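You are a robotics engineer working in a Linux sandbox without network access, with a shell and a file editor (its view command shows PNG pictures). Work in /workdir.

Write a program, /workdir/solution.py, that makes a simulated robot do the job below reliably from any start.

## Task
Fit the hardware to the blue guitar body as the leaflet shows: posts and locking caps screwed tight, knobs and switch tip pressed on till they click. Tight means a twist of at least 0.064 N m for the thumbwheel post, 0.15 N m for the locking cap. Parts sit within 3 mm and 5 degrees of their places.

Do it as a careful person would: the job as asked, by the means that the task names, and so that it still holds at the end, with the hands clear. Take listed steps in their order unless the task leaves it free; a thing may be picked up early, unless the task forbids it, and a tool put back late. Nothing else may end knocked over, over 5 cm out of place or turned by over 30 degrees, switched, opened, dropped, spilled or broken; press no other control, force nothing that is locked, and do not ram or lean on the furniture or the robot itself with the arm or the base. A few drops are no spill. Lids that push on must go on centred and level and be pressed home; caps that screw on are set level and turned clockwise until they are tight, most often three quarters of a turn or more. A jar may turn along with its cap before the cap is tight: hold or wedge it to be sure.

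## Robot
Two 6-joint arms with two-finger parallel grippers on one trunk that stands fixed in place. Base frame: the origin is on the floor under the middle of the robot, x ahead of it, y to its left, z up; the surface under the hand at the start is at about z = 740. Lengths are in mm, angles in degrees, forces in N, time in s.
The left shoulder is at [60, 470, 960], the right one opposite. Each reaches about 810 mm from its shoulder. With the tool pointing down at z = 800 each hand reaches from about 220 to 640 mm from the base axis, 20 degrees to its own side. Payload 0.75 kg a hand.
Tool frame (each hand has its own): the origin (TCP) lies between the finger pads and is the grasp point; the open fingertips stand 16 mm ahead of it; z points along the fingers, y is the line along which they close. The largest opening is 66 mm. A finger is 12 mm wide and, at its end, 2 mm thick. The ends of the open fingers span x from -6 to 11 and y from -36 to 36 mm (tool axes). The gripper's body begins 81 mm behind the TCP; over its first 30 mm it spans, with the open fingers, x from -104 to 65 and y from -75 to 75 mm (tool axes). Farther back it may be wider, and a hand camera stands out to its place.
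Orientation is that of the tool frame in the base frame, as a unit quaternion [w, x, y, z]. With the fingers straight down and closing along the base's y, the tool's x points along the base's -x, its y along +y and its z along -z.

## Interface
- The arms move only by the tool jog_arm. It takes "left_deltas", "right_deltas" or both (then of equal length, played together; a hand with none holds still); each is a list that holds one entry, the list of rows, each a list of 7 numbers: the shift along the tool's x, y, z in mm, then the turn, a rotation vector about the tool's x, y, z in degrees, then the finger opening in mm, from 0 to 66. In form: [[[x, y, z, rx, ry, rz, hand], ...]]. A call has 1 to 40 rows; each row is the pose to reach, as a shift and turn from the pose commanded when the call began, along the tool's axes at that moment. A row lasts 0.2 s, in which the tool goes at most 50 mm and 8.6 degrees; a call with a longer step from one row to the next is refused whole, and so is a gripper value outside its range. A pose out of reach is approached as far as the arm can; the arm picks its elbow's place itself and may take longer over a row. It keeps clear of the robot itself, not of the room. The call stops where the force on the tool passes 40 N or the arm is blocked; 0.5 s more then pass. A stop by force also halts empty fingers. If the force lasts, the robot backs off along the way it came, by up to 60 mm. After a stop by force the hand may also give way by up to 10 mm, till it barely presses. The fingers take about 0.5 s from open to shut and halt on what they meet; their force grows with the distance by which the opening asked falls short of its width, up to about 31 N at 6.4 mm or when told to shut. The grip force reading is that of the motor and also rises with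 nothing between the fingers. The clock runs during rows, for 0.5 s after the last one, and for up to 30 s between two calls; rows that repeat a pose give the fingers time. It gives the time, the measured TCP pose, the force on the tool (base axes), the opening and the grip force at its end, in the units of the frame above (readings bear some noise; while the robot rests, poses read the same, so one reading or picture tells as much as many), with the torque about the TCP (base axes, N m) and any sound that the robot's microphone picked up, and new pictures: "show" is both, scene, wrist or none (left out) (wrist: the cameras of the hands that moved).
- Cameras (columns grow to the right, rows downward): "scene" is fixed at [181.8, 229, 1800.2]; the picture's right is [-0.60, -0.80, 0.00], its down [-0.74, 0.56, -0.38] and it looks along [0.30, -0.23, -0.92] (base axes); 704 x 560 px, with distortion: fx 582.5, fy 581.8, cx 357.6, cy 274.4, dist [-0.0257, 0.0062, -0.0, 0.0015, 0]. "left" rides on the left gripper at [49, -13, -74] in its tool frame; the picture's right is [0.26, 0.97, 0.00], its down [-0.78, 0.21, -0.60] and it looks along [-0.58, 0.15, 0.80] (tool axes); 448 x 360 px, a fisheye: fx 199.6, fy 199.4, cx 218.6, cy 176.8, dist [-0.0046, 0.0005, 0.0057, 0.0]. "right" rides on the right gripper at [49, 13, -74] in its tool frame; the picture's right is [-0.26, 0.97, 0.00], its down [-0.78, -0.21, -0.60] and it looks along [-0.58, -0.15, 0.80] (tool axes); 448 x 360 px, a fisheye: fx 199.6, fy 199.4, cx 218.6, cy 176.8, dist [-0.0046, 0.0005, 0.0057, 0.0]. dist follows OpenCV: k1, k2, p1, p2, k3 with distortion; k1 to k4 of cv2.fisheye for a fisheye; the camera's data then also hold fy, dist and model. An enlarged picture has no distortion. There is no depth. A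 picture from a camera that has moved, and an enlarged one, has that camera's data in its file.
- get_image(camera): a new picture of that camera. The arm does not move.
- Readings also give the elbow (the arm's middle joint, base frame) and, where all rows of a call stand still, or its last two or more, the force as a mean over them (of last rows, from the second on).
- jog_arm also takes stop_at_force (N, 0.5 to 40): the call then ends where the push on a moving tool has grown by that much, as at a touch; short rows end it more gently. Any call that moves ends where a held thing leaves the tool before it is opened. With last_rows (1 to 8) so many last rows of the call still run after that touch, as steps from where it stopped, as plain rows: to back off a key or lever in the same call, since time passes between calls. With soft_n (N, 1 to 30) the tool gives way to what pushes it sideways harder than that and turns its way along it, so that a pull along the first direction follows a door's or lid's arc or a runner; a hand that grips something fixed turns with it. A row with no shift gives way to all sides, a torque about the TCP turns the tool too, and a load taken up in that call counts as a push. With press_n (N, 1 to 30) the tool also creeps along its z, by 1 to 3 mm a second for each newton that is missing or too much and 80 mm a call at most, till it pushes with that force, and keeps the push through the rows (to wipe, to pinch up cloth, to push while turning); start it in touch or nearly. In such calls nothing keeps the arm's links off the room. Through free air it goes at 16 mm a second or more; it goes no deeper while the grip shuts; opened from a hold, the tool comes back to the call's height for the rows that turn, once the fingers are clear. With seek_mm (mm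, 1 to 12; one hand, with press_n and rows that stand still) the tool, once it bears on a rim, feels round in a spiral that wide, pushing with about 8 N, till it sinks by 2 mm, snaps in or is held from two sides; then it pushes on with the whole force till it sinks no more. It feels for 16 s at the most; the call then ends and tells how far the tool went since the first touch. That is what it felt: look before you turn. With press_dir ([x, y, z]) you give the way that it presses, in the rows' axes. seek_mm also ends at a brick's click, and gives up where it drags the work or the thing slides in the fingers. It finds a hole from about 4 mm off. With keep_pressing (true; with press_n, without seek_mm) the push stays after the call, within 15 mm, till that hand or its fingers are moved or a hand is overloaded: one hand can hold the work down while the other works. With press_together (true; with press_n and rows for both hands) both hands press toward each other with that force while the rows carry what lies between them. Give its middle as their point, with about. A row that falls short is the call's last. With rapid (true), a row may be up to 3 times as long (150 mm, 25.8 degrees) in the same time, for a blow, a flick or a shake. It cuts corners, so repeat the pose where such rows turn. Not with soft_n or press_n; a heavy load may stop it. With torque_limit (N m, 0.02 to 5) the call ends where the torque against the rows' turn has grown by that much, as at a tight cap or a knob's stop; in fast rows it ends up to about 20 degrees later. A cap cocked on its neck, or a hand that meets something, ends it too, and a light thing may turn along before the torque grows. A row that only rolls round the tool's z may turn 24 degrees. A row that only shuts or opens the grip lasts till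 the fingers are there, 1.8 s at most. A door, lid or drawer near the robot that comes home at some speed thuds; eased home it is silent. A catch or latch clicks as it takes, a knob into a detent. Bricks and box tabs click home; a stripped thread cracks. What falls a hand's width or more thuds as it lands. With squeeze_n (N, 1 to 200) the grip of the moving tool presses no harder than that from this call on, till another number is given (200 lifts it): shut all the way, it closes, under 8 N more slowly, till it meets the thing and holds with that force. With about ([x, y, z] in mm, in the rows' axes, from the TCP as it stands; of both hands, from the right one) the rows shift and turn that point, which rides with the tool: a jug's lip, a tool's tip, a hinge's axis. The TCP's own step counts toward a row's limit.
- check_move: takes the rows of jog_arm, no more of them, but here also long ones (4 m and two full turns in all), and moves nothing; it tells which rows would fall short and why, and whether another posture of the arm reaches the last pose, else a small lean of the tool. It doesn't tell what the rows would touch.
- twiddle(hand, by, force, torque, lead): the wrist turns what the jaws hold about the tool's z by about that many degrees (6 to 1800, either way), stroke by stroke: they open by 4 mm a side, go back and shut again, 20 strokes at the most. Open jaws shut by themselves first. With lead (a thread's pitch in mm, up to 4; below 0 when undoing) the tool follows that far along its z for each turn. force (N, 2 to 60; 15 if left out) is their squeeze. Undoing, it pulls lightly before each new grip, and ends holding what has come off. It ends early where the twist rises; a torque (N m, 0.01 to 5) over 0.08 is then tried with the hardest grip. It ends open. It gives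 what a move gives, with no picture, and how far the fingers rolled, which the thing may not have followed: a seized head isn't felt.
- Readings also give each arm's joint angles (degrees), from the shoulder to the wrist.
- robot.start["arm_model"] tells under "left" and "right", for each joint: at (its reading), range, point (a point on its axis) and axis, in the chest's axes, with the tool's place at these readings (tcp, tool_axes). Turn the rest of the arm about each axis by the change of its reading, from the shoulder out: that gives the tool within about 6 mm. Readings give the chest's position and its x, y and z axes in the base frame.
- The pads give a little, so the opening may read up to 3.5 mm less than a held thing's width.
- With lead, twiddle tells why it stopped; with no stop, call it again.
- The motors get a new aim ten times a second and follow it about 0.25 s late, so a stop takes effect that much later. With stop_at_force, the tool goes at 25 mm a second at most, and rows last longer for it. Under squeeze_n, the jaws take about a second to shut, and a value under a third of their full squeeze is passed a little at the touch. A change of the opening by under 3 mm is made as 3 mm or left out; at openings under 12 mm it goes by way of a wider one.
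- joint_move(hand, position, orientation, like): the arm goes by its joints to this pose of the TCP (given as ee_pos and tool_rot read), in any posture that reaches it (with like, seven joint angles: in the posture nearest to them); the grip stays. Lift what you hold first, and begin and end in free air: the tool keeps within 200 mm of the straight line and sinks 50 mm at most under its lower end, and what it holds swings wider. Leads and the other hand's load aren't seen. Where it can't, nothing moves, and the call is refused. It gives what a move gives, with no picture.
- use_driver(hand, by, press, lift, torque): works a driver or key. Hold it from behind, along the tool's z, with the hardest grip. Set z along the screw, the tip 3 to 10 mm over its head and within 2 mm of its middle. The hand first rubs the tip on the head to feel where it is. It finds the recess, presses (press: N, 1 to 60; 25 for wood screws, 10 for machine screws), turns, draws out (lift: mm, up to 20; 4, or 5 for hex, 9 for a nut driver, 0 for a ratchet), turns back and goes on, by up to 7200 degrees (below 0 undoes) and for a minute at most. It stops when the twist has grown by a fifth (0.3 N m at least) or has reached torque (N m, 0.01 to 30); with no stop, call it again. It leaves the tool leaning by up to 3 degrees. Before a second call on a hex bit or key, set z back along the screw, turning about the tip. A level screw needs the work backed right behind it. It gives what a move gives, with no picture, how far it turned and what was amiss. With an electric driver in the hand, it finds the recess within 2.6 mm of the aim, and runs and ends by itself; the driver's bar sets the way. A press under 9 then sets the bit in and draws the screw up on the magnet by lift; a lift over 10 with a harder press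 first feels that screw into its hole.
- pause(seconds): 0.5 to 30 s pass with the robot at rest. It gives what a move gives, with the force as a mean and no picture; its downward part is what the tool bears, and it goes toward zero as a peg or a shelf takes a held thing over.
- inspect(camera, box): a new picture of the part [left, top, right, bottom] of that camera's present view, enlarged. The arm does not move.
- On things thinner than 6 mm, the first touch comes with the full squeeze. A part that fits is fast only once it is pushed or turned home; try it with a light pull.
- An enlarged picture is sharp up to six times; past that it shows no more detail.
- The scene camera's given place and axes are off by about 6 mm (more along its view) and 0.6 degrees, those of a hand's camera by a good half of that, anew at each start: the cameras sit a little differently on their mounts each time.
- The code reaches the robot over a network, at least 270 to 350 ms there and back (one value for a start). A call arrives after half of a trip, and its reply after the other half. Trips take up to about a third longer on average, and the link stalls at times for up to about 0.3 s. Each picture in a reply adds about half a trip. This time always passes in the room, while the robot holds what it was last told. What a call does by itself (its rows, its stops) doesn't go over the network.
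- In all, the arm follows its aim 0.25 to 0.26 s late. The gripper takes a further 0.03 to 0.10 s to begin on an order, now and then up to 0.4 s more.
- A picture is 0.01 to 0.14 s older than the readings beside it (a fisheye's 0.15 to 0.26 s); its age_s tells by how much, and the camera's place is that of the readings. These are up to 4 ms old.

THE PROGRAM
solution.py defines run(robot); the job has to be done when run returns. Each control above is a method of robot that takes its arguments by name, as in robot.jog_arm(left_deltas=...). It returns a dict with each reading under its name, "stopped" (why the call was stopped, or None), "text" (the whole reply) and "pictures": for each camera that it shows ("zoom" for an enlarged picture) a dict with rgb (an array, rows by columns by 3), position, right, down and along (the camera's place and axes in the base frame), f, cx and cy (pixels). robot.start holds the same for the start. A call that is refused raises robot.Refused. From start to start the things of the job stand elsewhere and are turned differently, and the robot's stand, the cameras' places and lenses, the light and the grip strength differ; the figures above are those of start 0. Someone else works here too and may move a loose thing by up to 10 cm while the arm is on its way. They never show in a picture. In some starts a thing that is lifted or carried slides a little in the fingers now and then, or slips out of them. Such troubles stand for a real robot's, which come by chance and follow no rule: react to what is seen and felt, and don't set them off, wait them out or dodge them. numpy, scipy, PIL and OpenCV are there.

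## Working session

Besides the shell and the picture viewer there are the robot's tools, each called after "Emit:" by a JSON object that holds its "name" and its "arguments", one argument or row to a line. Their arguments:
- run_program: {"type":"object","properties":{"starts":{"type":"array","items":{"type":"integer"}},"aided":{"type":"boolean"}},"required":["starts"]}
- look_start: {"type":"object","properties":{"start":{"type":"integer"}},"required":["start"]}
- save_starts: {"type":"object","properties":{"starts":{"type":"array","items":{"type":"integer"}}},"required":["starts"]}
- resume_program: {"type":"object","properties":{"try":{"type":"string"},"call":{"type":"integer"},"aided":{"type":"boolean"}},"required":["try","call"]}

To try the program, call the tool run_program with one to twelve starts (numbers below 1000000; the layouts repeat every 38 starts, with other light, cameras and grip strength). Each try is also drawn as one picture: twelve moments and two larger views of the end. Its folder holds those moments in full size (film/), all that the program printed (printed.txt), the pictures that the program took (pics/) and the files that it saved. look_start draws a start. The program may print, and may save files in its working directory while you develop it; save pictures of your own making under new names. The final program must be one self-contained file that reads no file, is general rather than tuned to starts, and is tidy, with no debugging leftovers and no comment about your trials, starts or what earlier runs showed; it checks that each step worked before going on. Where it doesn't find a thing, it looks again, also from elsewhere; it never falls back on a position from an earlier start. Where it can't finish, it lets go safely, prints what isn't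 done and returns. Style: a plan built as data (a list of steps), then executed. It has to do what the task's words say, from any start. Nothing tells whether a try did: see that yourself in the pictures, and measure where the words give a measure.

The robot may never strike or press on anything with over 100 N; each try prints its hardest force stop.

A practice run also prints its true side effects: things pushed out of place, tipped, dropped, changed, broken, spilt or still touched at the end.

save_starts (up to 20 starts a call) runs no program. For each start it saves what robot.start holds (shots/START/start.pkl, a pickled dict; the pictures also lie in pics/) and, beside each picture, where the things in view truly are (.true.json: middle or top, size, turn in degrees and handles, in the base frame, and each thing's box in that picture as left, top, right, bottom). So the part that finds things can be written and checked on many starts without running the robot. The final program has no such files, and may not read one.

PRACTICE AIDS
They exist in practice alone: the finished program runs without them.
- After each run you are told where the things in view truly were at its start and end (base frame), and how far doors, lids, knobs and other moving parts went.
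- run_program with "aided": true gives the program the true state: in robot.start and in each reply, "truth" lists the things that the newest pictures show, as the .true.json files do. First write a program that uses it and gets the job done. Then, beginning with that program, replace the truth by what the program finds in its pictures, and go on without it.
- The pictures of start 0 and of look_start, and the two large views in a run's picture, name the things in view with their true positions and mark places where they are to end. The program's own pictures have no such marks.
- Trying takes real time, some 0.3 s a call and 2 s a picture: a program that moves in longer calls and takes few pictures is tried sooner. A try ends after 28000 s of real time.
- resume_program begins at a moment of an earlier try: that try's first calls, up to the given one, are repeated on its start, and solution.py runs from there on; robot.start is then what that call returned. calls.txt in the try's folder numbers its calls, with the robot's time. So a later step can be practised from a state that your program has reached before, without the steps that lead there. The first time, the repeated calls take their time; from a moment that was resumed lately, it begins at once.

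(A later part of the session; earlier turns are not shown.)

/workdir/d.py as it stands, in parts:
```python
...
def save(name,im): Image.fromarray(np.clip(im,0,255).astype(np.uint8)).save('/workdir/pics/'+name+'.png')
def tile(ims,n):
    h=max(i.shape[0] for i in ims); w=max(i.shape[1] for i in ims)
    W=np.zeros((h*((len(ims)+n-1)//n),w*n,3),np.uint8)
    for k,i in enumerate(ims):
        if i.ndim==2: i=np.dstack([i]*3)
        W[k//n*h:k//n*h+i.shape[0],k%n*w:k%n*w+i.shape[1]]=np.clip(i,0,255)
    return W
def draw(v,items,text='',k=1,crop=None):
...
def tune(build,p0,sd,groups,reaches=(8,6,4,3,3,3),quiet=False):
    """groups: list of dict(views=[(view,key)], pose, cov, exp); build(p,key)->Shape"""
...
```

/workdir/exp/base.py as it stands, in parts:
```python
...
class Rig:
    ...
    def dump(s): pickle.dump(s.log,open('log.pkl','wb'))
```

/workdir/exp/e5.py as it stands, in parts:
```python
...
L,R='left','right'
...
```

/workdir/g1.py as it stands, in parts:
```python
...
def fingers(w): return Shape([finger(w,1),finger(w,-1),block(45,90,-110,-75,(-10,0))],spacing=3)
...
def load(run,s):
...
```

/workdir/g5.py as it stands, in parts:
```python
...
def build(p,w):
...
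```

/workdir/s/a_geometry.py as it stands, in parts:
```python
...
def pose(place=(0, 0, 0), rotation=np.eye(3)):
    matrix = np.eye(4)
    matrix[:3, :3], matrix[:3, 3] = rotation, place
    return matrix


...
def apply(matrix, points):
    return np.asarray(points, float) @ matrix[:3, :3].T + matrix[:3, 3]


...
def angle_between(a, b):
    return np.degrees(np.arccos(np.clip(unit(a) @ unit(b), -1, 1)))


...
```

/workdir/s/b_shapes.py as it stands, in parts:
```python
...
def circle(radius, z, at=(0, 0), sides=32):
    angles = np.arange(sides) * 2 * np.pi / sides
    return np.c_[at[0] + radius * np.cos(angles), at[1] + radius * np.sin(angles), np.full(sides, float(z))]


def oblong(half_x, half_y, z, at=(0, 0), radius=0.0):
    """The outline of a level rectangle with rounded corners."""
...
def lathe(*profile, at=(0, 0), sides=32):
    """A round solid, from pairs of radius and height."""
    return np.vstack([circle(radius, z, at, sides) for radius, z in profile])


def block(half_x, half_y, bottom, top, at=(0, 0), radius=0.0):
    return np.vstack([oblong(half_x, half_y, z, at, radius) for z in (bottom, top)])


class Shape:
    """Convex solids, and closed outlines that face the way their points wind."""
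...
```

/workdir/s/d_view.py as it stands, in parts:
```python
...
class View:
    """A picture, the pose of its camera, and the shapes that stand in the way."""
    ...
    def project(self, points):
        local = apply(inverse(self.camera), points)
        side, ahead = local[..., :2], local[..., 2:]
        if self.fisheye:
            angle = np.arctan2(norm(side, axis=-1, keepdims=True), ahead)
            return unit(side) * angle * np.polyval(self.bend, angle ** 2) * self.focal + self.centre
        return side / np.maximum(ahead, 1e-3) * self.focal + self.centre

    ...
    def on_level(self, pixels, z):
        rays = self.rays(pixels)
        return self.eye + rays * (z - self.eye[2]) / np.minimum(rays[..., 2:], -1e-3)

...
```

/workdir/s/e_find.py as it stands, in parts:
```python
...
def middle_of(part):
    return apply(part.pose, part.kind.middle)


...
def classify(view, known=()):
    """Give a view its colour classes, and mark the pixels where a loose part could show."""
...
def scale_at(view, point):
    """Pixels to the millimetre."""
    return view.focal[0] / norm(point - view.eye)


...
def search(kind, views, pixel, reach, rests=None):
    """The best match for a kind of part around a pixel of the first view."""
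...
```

View /workdir/pics/a.png

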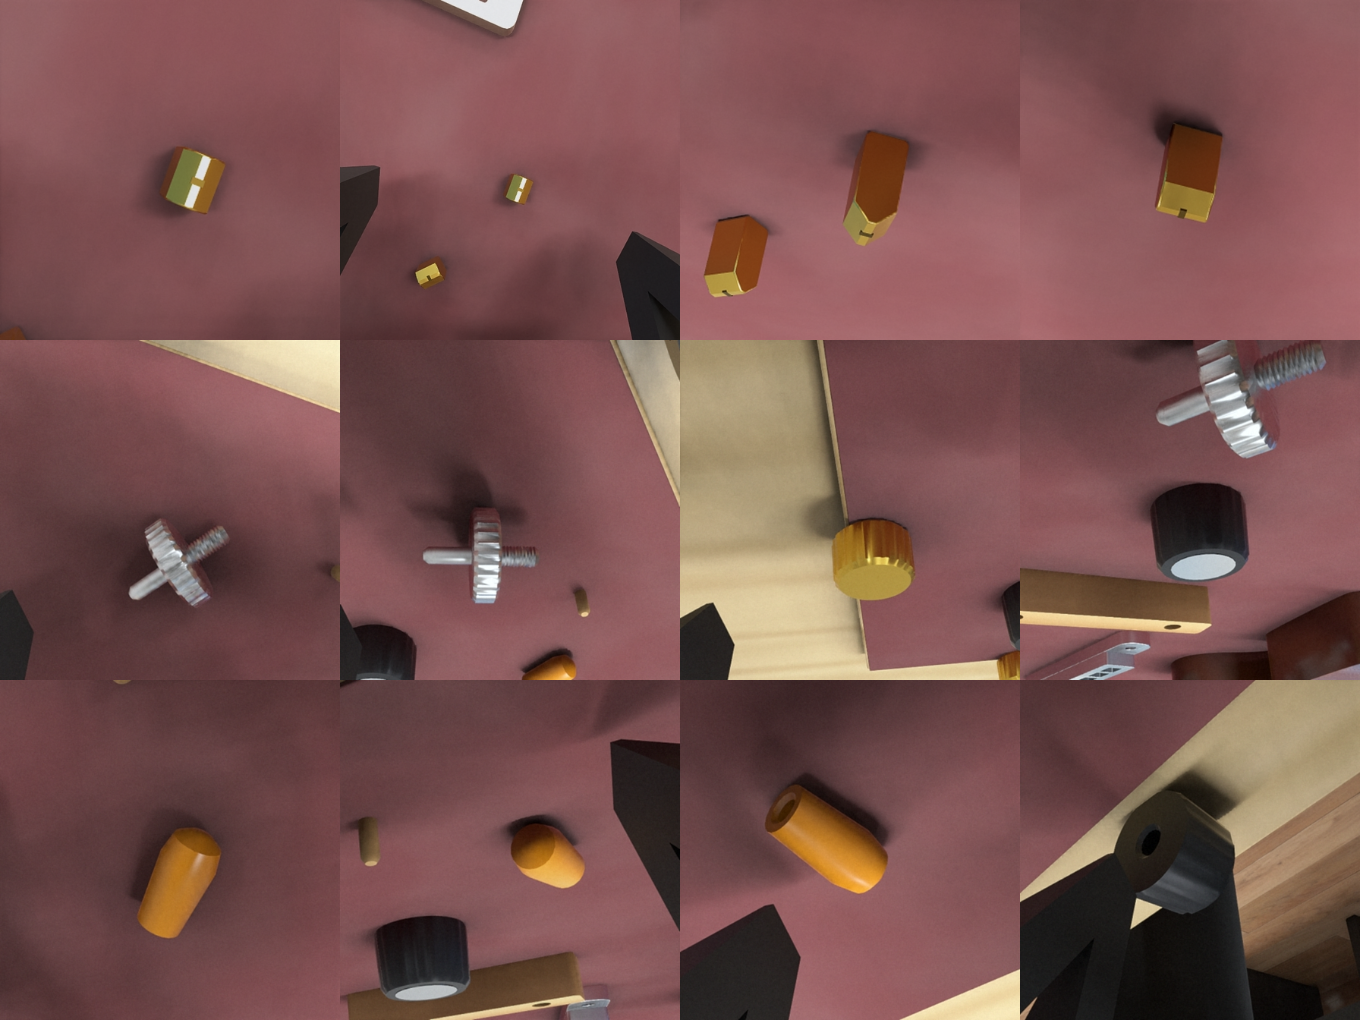

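```bash
cd /workdir; cat g10.py | head -60; cat > g16.py <<'E'
from g1 import *
VS=pickle.load(open('views.pkl','rb'))
D=[d for d in VS[0] if d['zoom']]
def V(i): d=D[i]; return View(d['p'],d['camera'],[(fingers(d['w']),d['tool'],3)],0)
for i in (0,1,2,3,21,22,23,24,25,26,27,28):
    v=V(i); print(i,D[i]['h'],v.eye,v.on_level(np.array([224,224]),MAT+5),scale_at(v,v.on_level(np.array([224,224]),MAT+5)))
E
python3 g16.py
```

```text
from g1 import *
VS=pickle.load(open('views.pkl','rb'))
V=[View(d['p'],d['camera'],[(fingers(d['w']),d['tool'],3)]) for s in VS for d in VS[s] if d['zoom'] and d['h']=='right']
def groups(V): return [dict(views=[(v,0)],pose=np.eye(4),exp=np.eye(4),cov=[1,1,.7,.01,.01,.01]) for v in V]
def safe(build,p,V,n=8): return [v for v in V if v.edges_of(build(p,0),np.eye(4)).weights.sum()>n]
def holder(p,k): return Shape([block(p[0],p[1],-44,p[4],p[2:4],1.5)],[circle(p[5],p[4],(p[2],p[3]+s*p[6]),16) for s in (1,-1)],2)
def peg(p,k): return Shape([lathe((p[2],-44),(p[2],p[3]),at=p[:2],sides=12)],spacing=.5)
p1=[6,41,-14.6,-284.5,-30,2.8,28]; W=safe(holder,p1,V,40); p1=tune(holder,p1,4,groups(W),(14,10,6,4,3,3))
p2=[-135,-257,1.5,-36]; W2=safe(peg,p2,V,12); p2=tune(peg,p2,[3,3,.5,3],groups(W2),(14,10,6,4,3,3)); print(len(W),len(W2))
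save('a',tile([draw(v,[(holder(p1,0),np.eye(4)),(peg(p2,0),np.eye(4))]) for v in W[2::6][:4]+W2[::3][:4]],4))
0 left [ 38.18 268.8   93.28] [ 45.92 280.27 -39.  ] 8.343384314038088
1 left [ 38.18 268.9   93.08] [ 41.58 281.85 -39.  ] 3.813004801711368
2 left [-54.72 325.28  26.15] [ 46.53 279.34 -39.  ] 8.529934148165792
3 left [  6.18 188.03  46.32] [ 46.09 284.79 -39.  ] 8.258012707972131
21 right [-141.9  -290.74   96.25] [-134.19 -302.78  -39.  ] 5.241055992835072
22 right [-168.81 -374.74   62.59] [-134.3  -298.75  -39.  ] 5.371762684961064
23 right [ -44.59 -428.89   32.21] [  54.36 -431.88  -39.  ] 5.785681405158633
24 right [-181.45 -339.37   26.72] [ -73.33 -277.75  -39.  ] 5.271164571405344
25 right [-155.07 -245.59   75.62] [-113.6  -235.72  -39.  ] 7.86621812724494
26 right [-235.44 -212.85   12.55] [-116.93 -236.76  -39.  ] 6.934258343828147
27 right [ -47.76 -277.04   38.67] [-113.34 -233.59  -39.  ] 8.094873102037385
28 right [-116.46 -396.06   33.75] [-185.16 -323.7   -39.  ] 5.856801286946604
```

```bash
cd /workdir; cat > g17.py <<'E'
from g1 import *
VS=pickle.load(open('views.pkl','rb'))
D=[d for d in VS[0] if d['zoom']]
tint={h:0 for h in SIDES}
def V(i): d=D[i]; return View(d['p'],d['camera'],[(fingers(d['w']),d['tool'],3)],0)
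W={i:V(i) for i in range(len(D))}
ALL=pickle.load(open('all.pkl','rb'))
for i,v in W.items():
    c=v.rgb.reshape(-1,3)+10.; 
for h in SIDES:
    v=W[0 if h=='left' else 25]; c=v.rgb.reshape(-1,3)+10.; tint[h]=np.median(np.log(c[:,2]/c[:,0]))
for i,v in W.items(): v.tint=tint[D[i]['h']]; classify(v,FITTINGS)
ims=[];R={}
for kind,ii,px in ((SADDLE,(0,2,3),(255,235)),(POST,(21,22,24),(235,290)),(CAP,(23,),(255,285)),(KNOB,(24,26),(238,250)),(TIP,(25,26,27),(235,265)),(KNOB,(28,),(205,225))):
    t=time.time(); f=search(kind,[W[i] for i in ii],np.array(px,float),8); print(kind.name,middle_of(f),f.score,f.level,angle_between(f.pose[:3,2],Z),time.time()-t); R[kind.name,ii]=f.pose
    ims+=[draw(W[i],[(kind.shape,f.pose)],k=2,crop=(W[i].project(middle_of(f)),170)) for i in ii]
save('a',tile(ims,4)); pickle.dump(R,open('close.pkl','wb'))
E
python3 g17.py
```

```text
saddle [ 47.74 283.15 -36.2 ] 0.4710856777656652 True 0.6557341156938075 0.2197566032409668
thumbwheel post [-123.11 -296.91  -32.57] 0.42432737037121127 True 90.26593535771653 0.4935314655303955
locking cap [  74.23 -427.79  -37.39] 0.733931005532626 True 0.46403918165112423 0.3717062473297119
knob [ -69.04 -273.33  -35.9 ] 0.4120886629953331 True 179.32654301909187 0.12867426872253418
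switch tip [-109.25 -231.61  -39.66] 0.4972530858897447 True 85.58783061087253 0.14948773384094238
knob [-186.7  -318.54  -40.64] 0.35491335207401375 True 89.30152622313041 0.08709955215454102
```

View /workdir/pics/a.png

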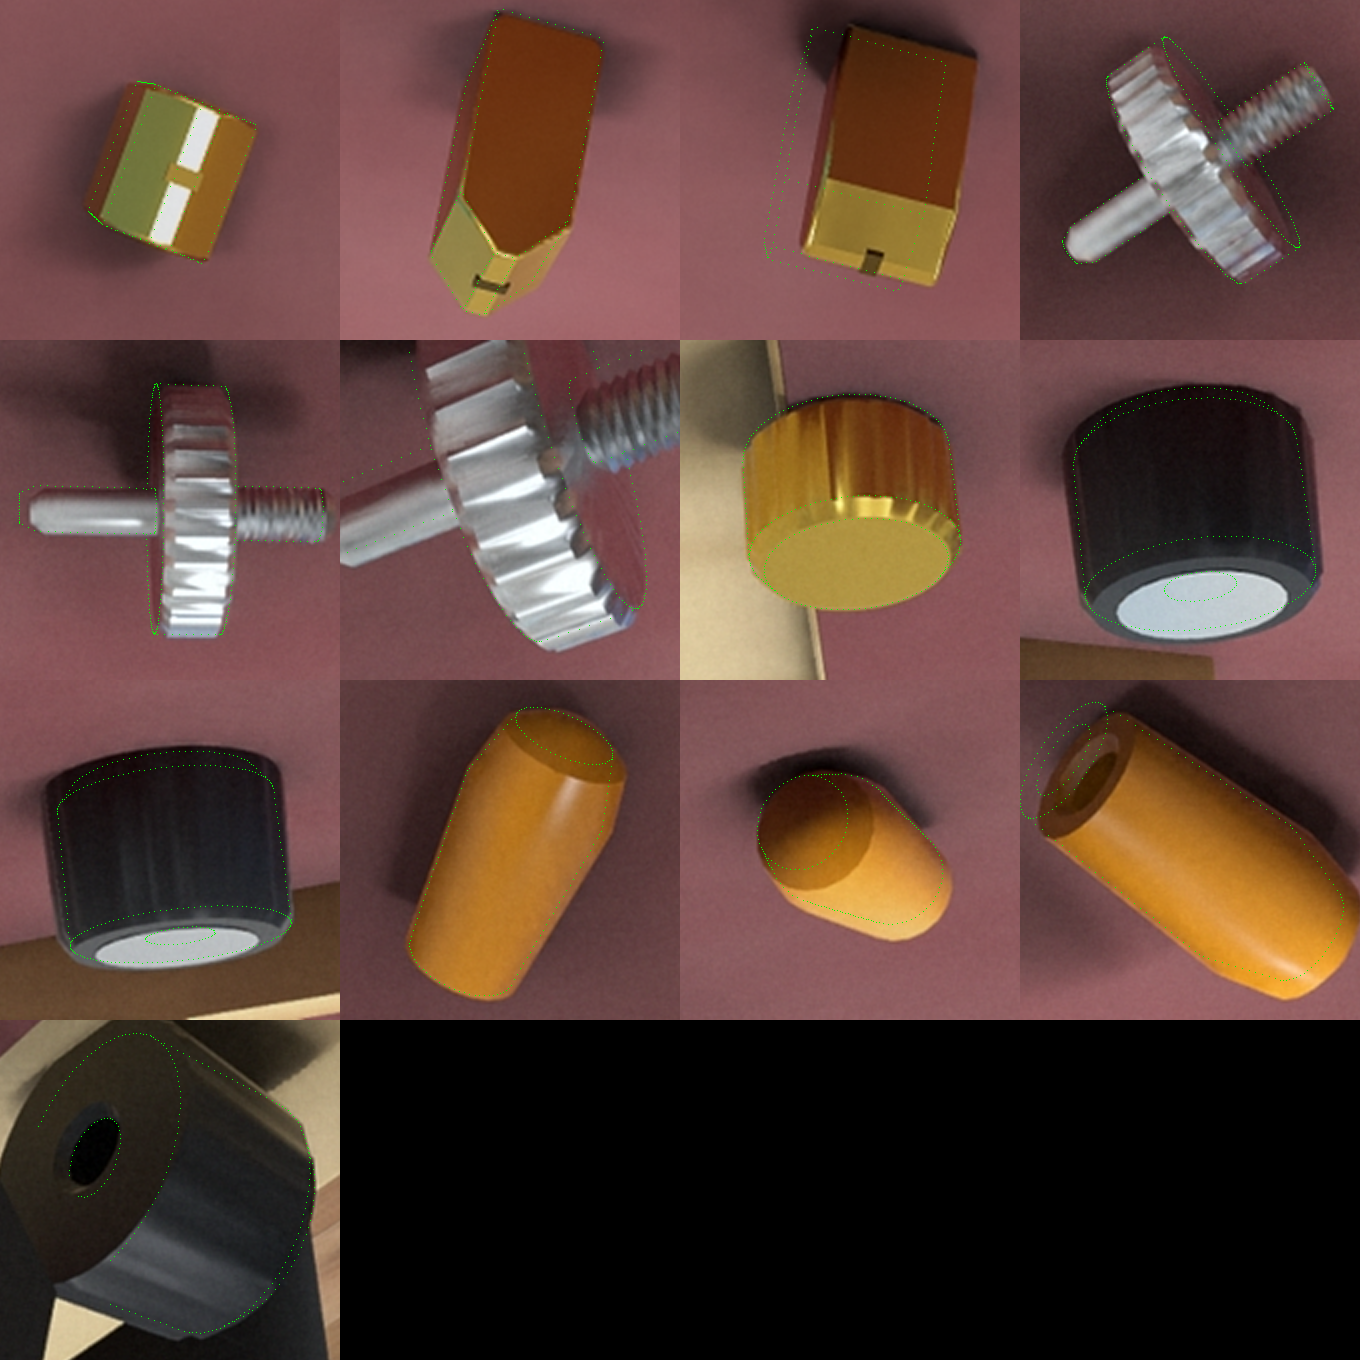

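```bash
cd /workdir; cat > g18.py <<'E'
from g1 import *
VS=pickle.load(open('views.pkl','rb')); R=pickle.load(open('close.pkl','rb'))
D=[d for d in VS[0] if d['zoom']]
def V(i): d=D[i]; return View(d['p'],d['camera'],[(fingers(d['w']),d['tool'],3)],0)
ims=[]
def go(build,p0,sd,items,reaches=(16,12,8,6,4,3,3)):
    G=[]
    for i,T,cov in items:
        T=fit([V(i)],build(np.array(p0,float),0),T,cov,16).pose
        G.append(dict(views=[(V(i),0)],pose=T,exp=T,cov=cov))
    p=tune(build,p0,sd,G,reaches)
    for g in G:
        v=g['views'][0][0]; print('   ',g['pose'][:3,3],angle_between(g['pose'][:3,2],Z),round(g['bloom'],2)); ims.append(draw(v,[(build(p,0),g['pose'])],k=2,crop=(v.project(apply(g['pose'],Z*8)),170)))
up=[3,3,.2,.2,.2,5]; lie=[3,3,.5,2,2,5]
def saddle(p,k): return Shape([np.vstack([block(p[0],p[1],0,p[2]),oblong(p[3],p[4],p[5])])],spacing=.4)
T=R['saddle',(0,2,3)]; T[2,3]=MAT
go(saddle,[4,3,11.1,3.8,.6,14],.5,[(i,T,up) for i in (0,2,3)])
def knob(p,k): return Shape([lathe((p[0],0),(p[1],p[2]),(p[3],p[4]))],[circle(p[5],p[4]+.05),circle(p[6],0)[::-1],circle(p[7],0)[::-1]],.5)
T=pose(np.r_[middle_of(Found(KNOB,R['knob',(24,26)],0,0))[:2],MAT]); T2=R['knob',(28,)]; T2=pose(Z*(TABLE+12-T2[2,3]))@T2
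go(knob,[12,12,14.5,10.5,16,8.5,4.5,3.2],1,[(24,T,up),(26,T,up),(28,T2,[4,4,1,3,3,8])])
def tip(p,k): return Shape([lathe((p[0],0),(p[1],p[2]),(p[3],p[4]))],[circle(p[5],0)[::-1]],.4)
T=R['switch tip',(25,26,27)]
go(tip,[4,5,12,4,18,2.8],[.5,.5,2,.5,1,.5],[(i,T,lie) for i in (25,26,27)])
def cap(p,k): return Shape([lathe((p[0],0),(p[0],p[1]),(p[2],p[3]))],spacing=.4)
T=R['locking cap',(23,)]; T[2,3]=MAT
go(cap,[10,10.5,8.7,12],.5,[(23,T,up)])
def post(p,k): return Shape([lathe((p[0],0),(p[0],p[1])),lathe((p[2],p[1]),(p[2],p[3])),lathe((p[4],p[3]),(p[4],p[5]),(p[6],p[7]))],spacing=.5)
T=R['thumbwheel post',(21,22,24)]
go(post,[2.4,9,11,15,2,25.5,1.3,27],.5,[(i,T,lie) for i in (21,22)])
save('a',tile(ims,4))
E
python3 g18.py
```

```text
p [ 3.93  3.23 11.25  3.85  0.65 13.85] 
  sd [0.03 0.02 0.08 0.05 0.03 0.07] score 0.75
    [ 47.67 282.99 -43.74] 0.381403455446901 -0.07
    [ 48.66 282.9  -43.61] 0.39909570370664765 0.09
    [ 46.28 284.58 -44.23] 0.5886045103498361 -0.08
p [12.59 10.85 16.38 10.57 16.54  8.16  4.24  4.22] 
  sd [0.08 0.07 0.08 0.1  0.07 0.09 0.12 0.13] score 0.54
    [ -68.58 -272.92  -42.75] 0.17388429823344081 -0.08
    [ -69.88 -273.4   -43.19] 0.10058372557419284 -0.11
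    [-178.02 -318.27  -41.59] 86.71559506878079 0.02
p [ 4.13  5.11 13.38  4.16 17.68  2.75] 
  sd [0.05 0.04 0.29 0.05 0.12 0.08] score 0.74
    [-100.26 -229.89  -41.12] 83.52509630337694 -0.08
    [-101.83 -229.76  -38.88] 86.0801410214132 -0.29
    [-102.77 -229.54  -41.58] 86.30308244404449 0.31
p [10.23 10.23  9.06 11.53] 
  sd [0.08 0.14 0.09 0.12] score 0.62
    [  75.65 -427.76  -43.64] 0.5782062645972882 -0.05
p [ 2.19  8.96 11.04 14.5   1.95 25.5   1.01 26.52] 
  sd [0.07 0.12 0.09 0.12 0.06 0.21 0.32 0.22] score 0.51
    [-133.18 -289.2   -34.71] 89.26562115694497 -0.25
    [-134.24 -288.62  -32.34] 93.21421987506693 0.13
```

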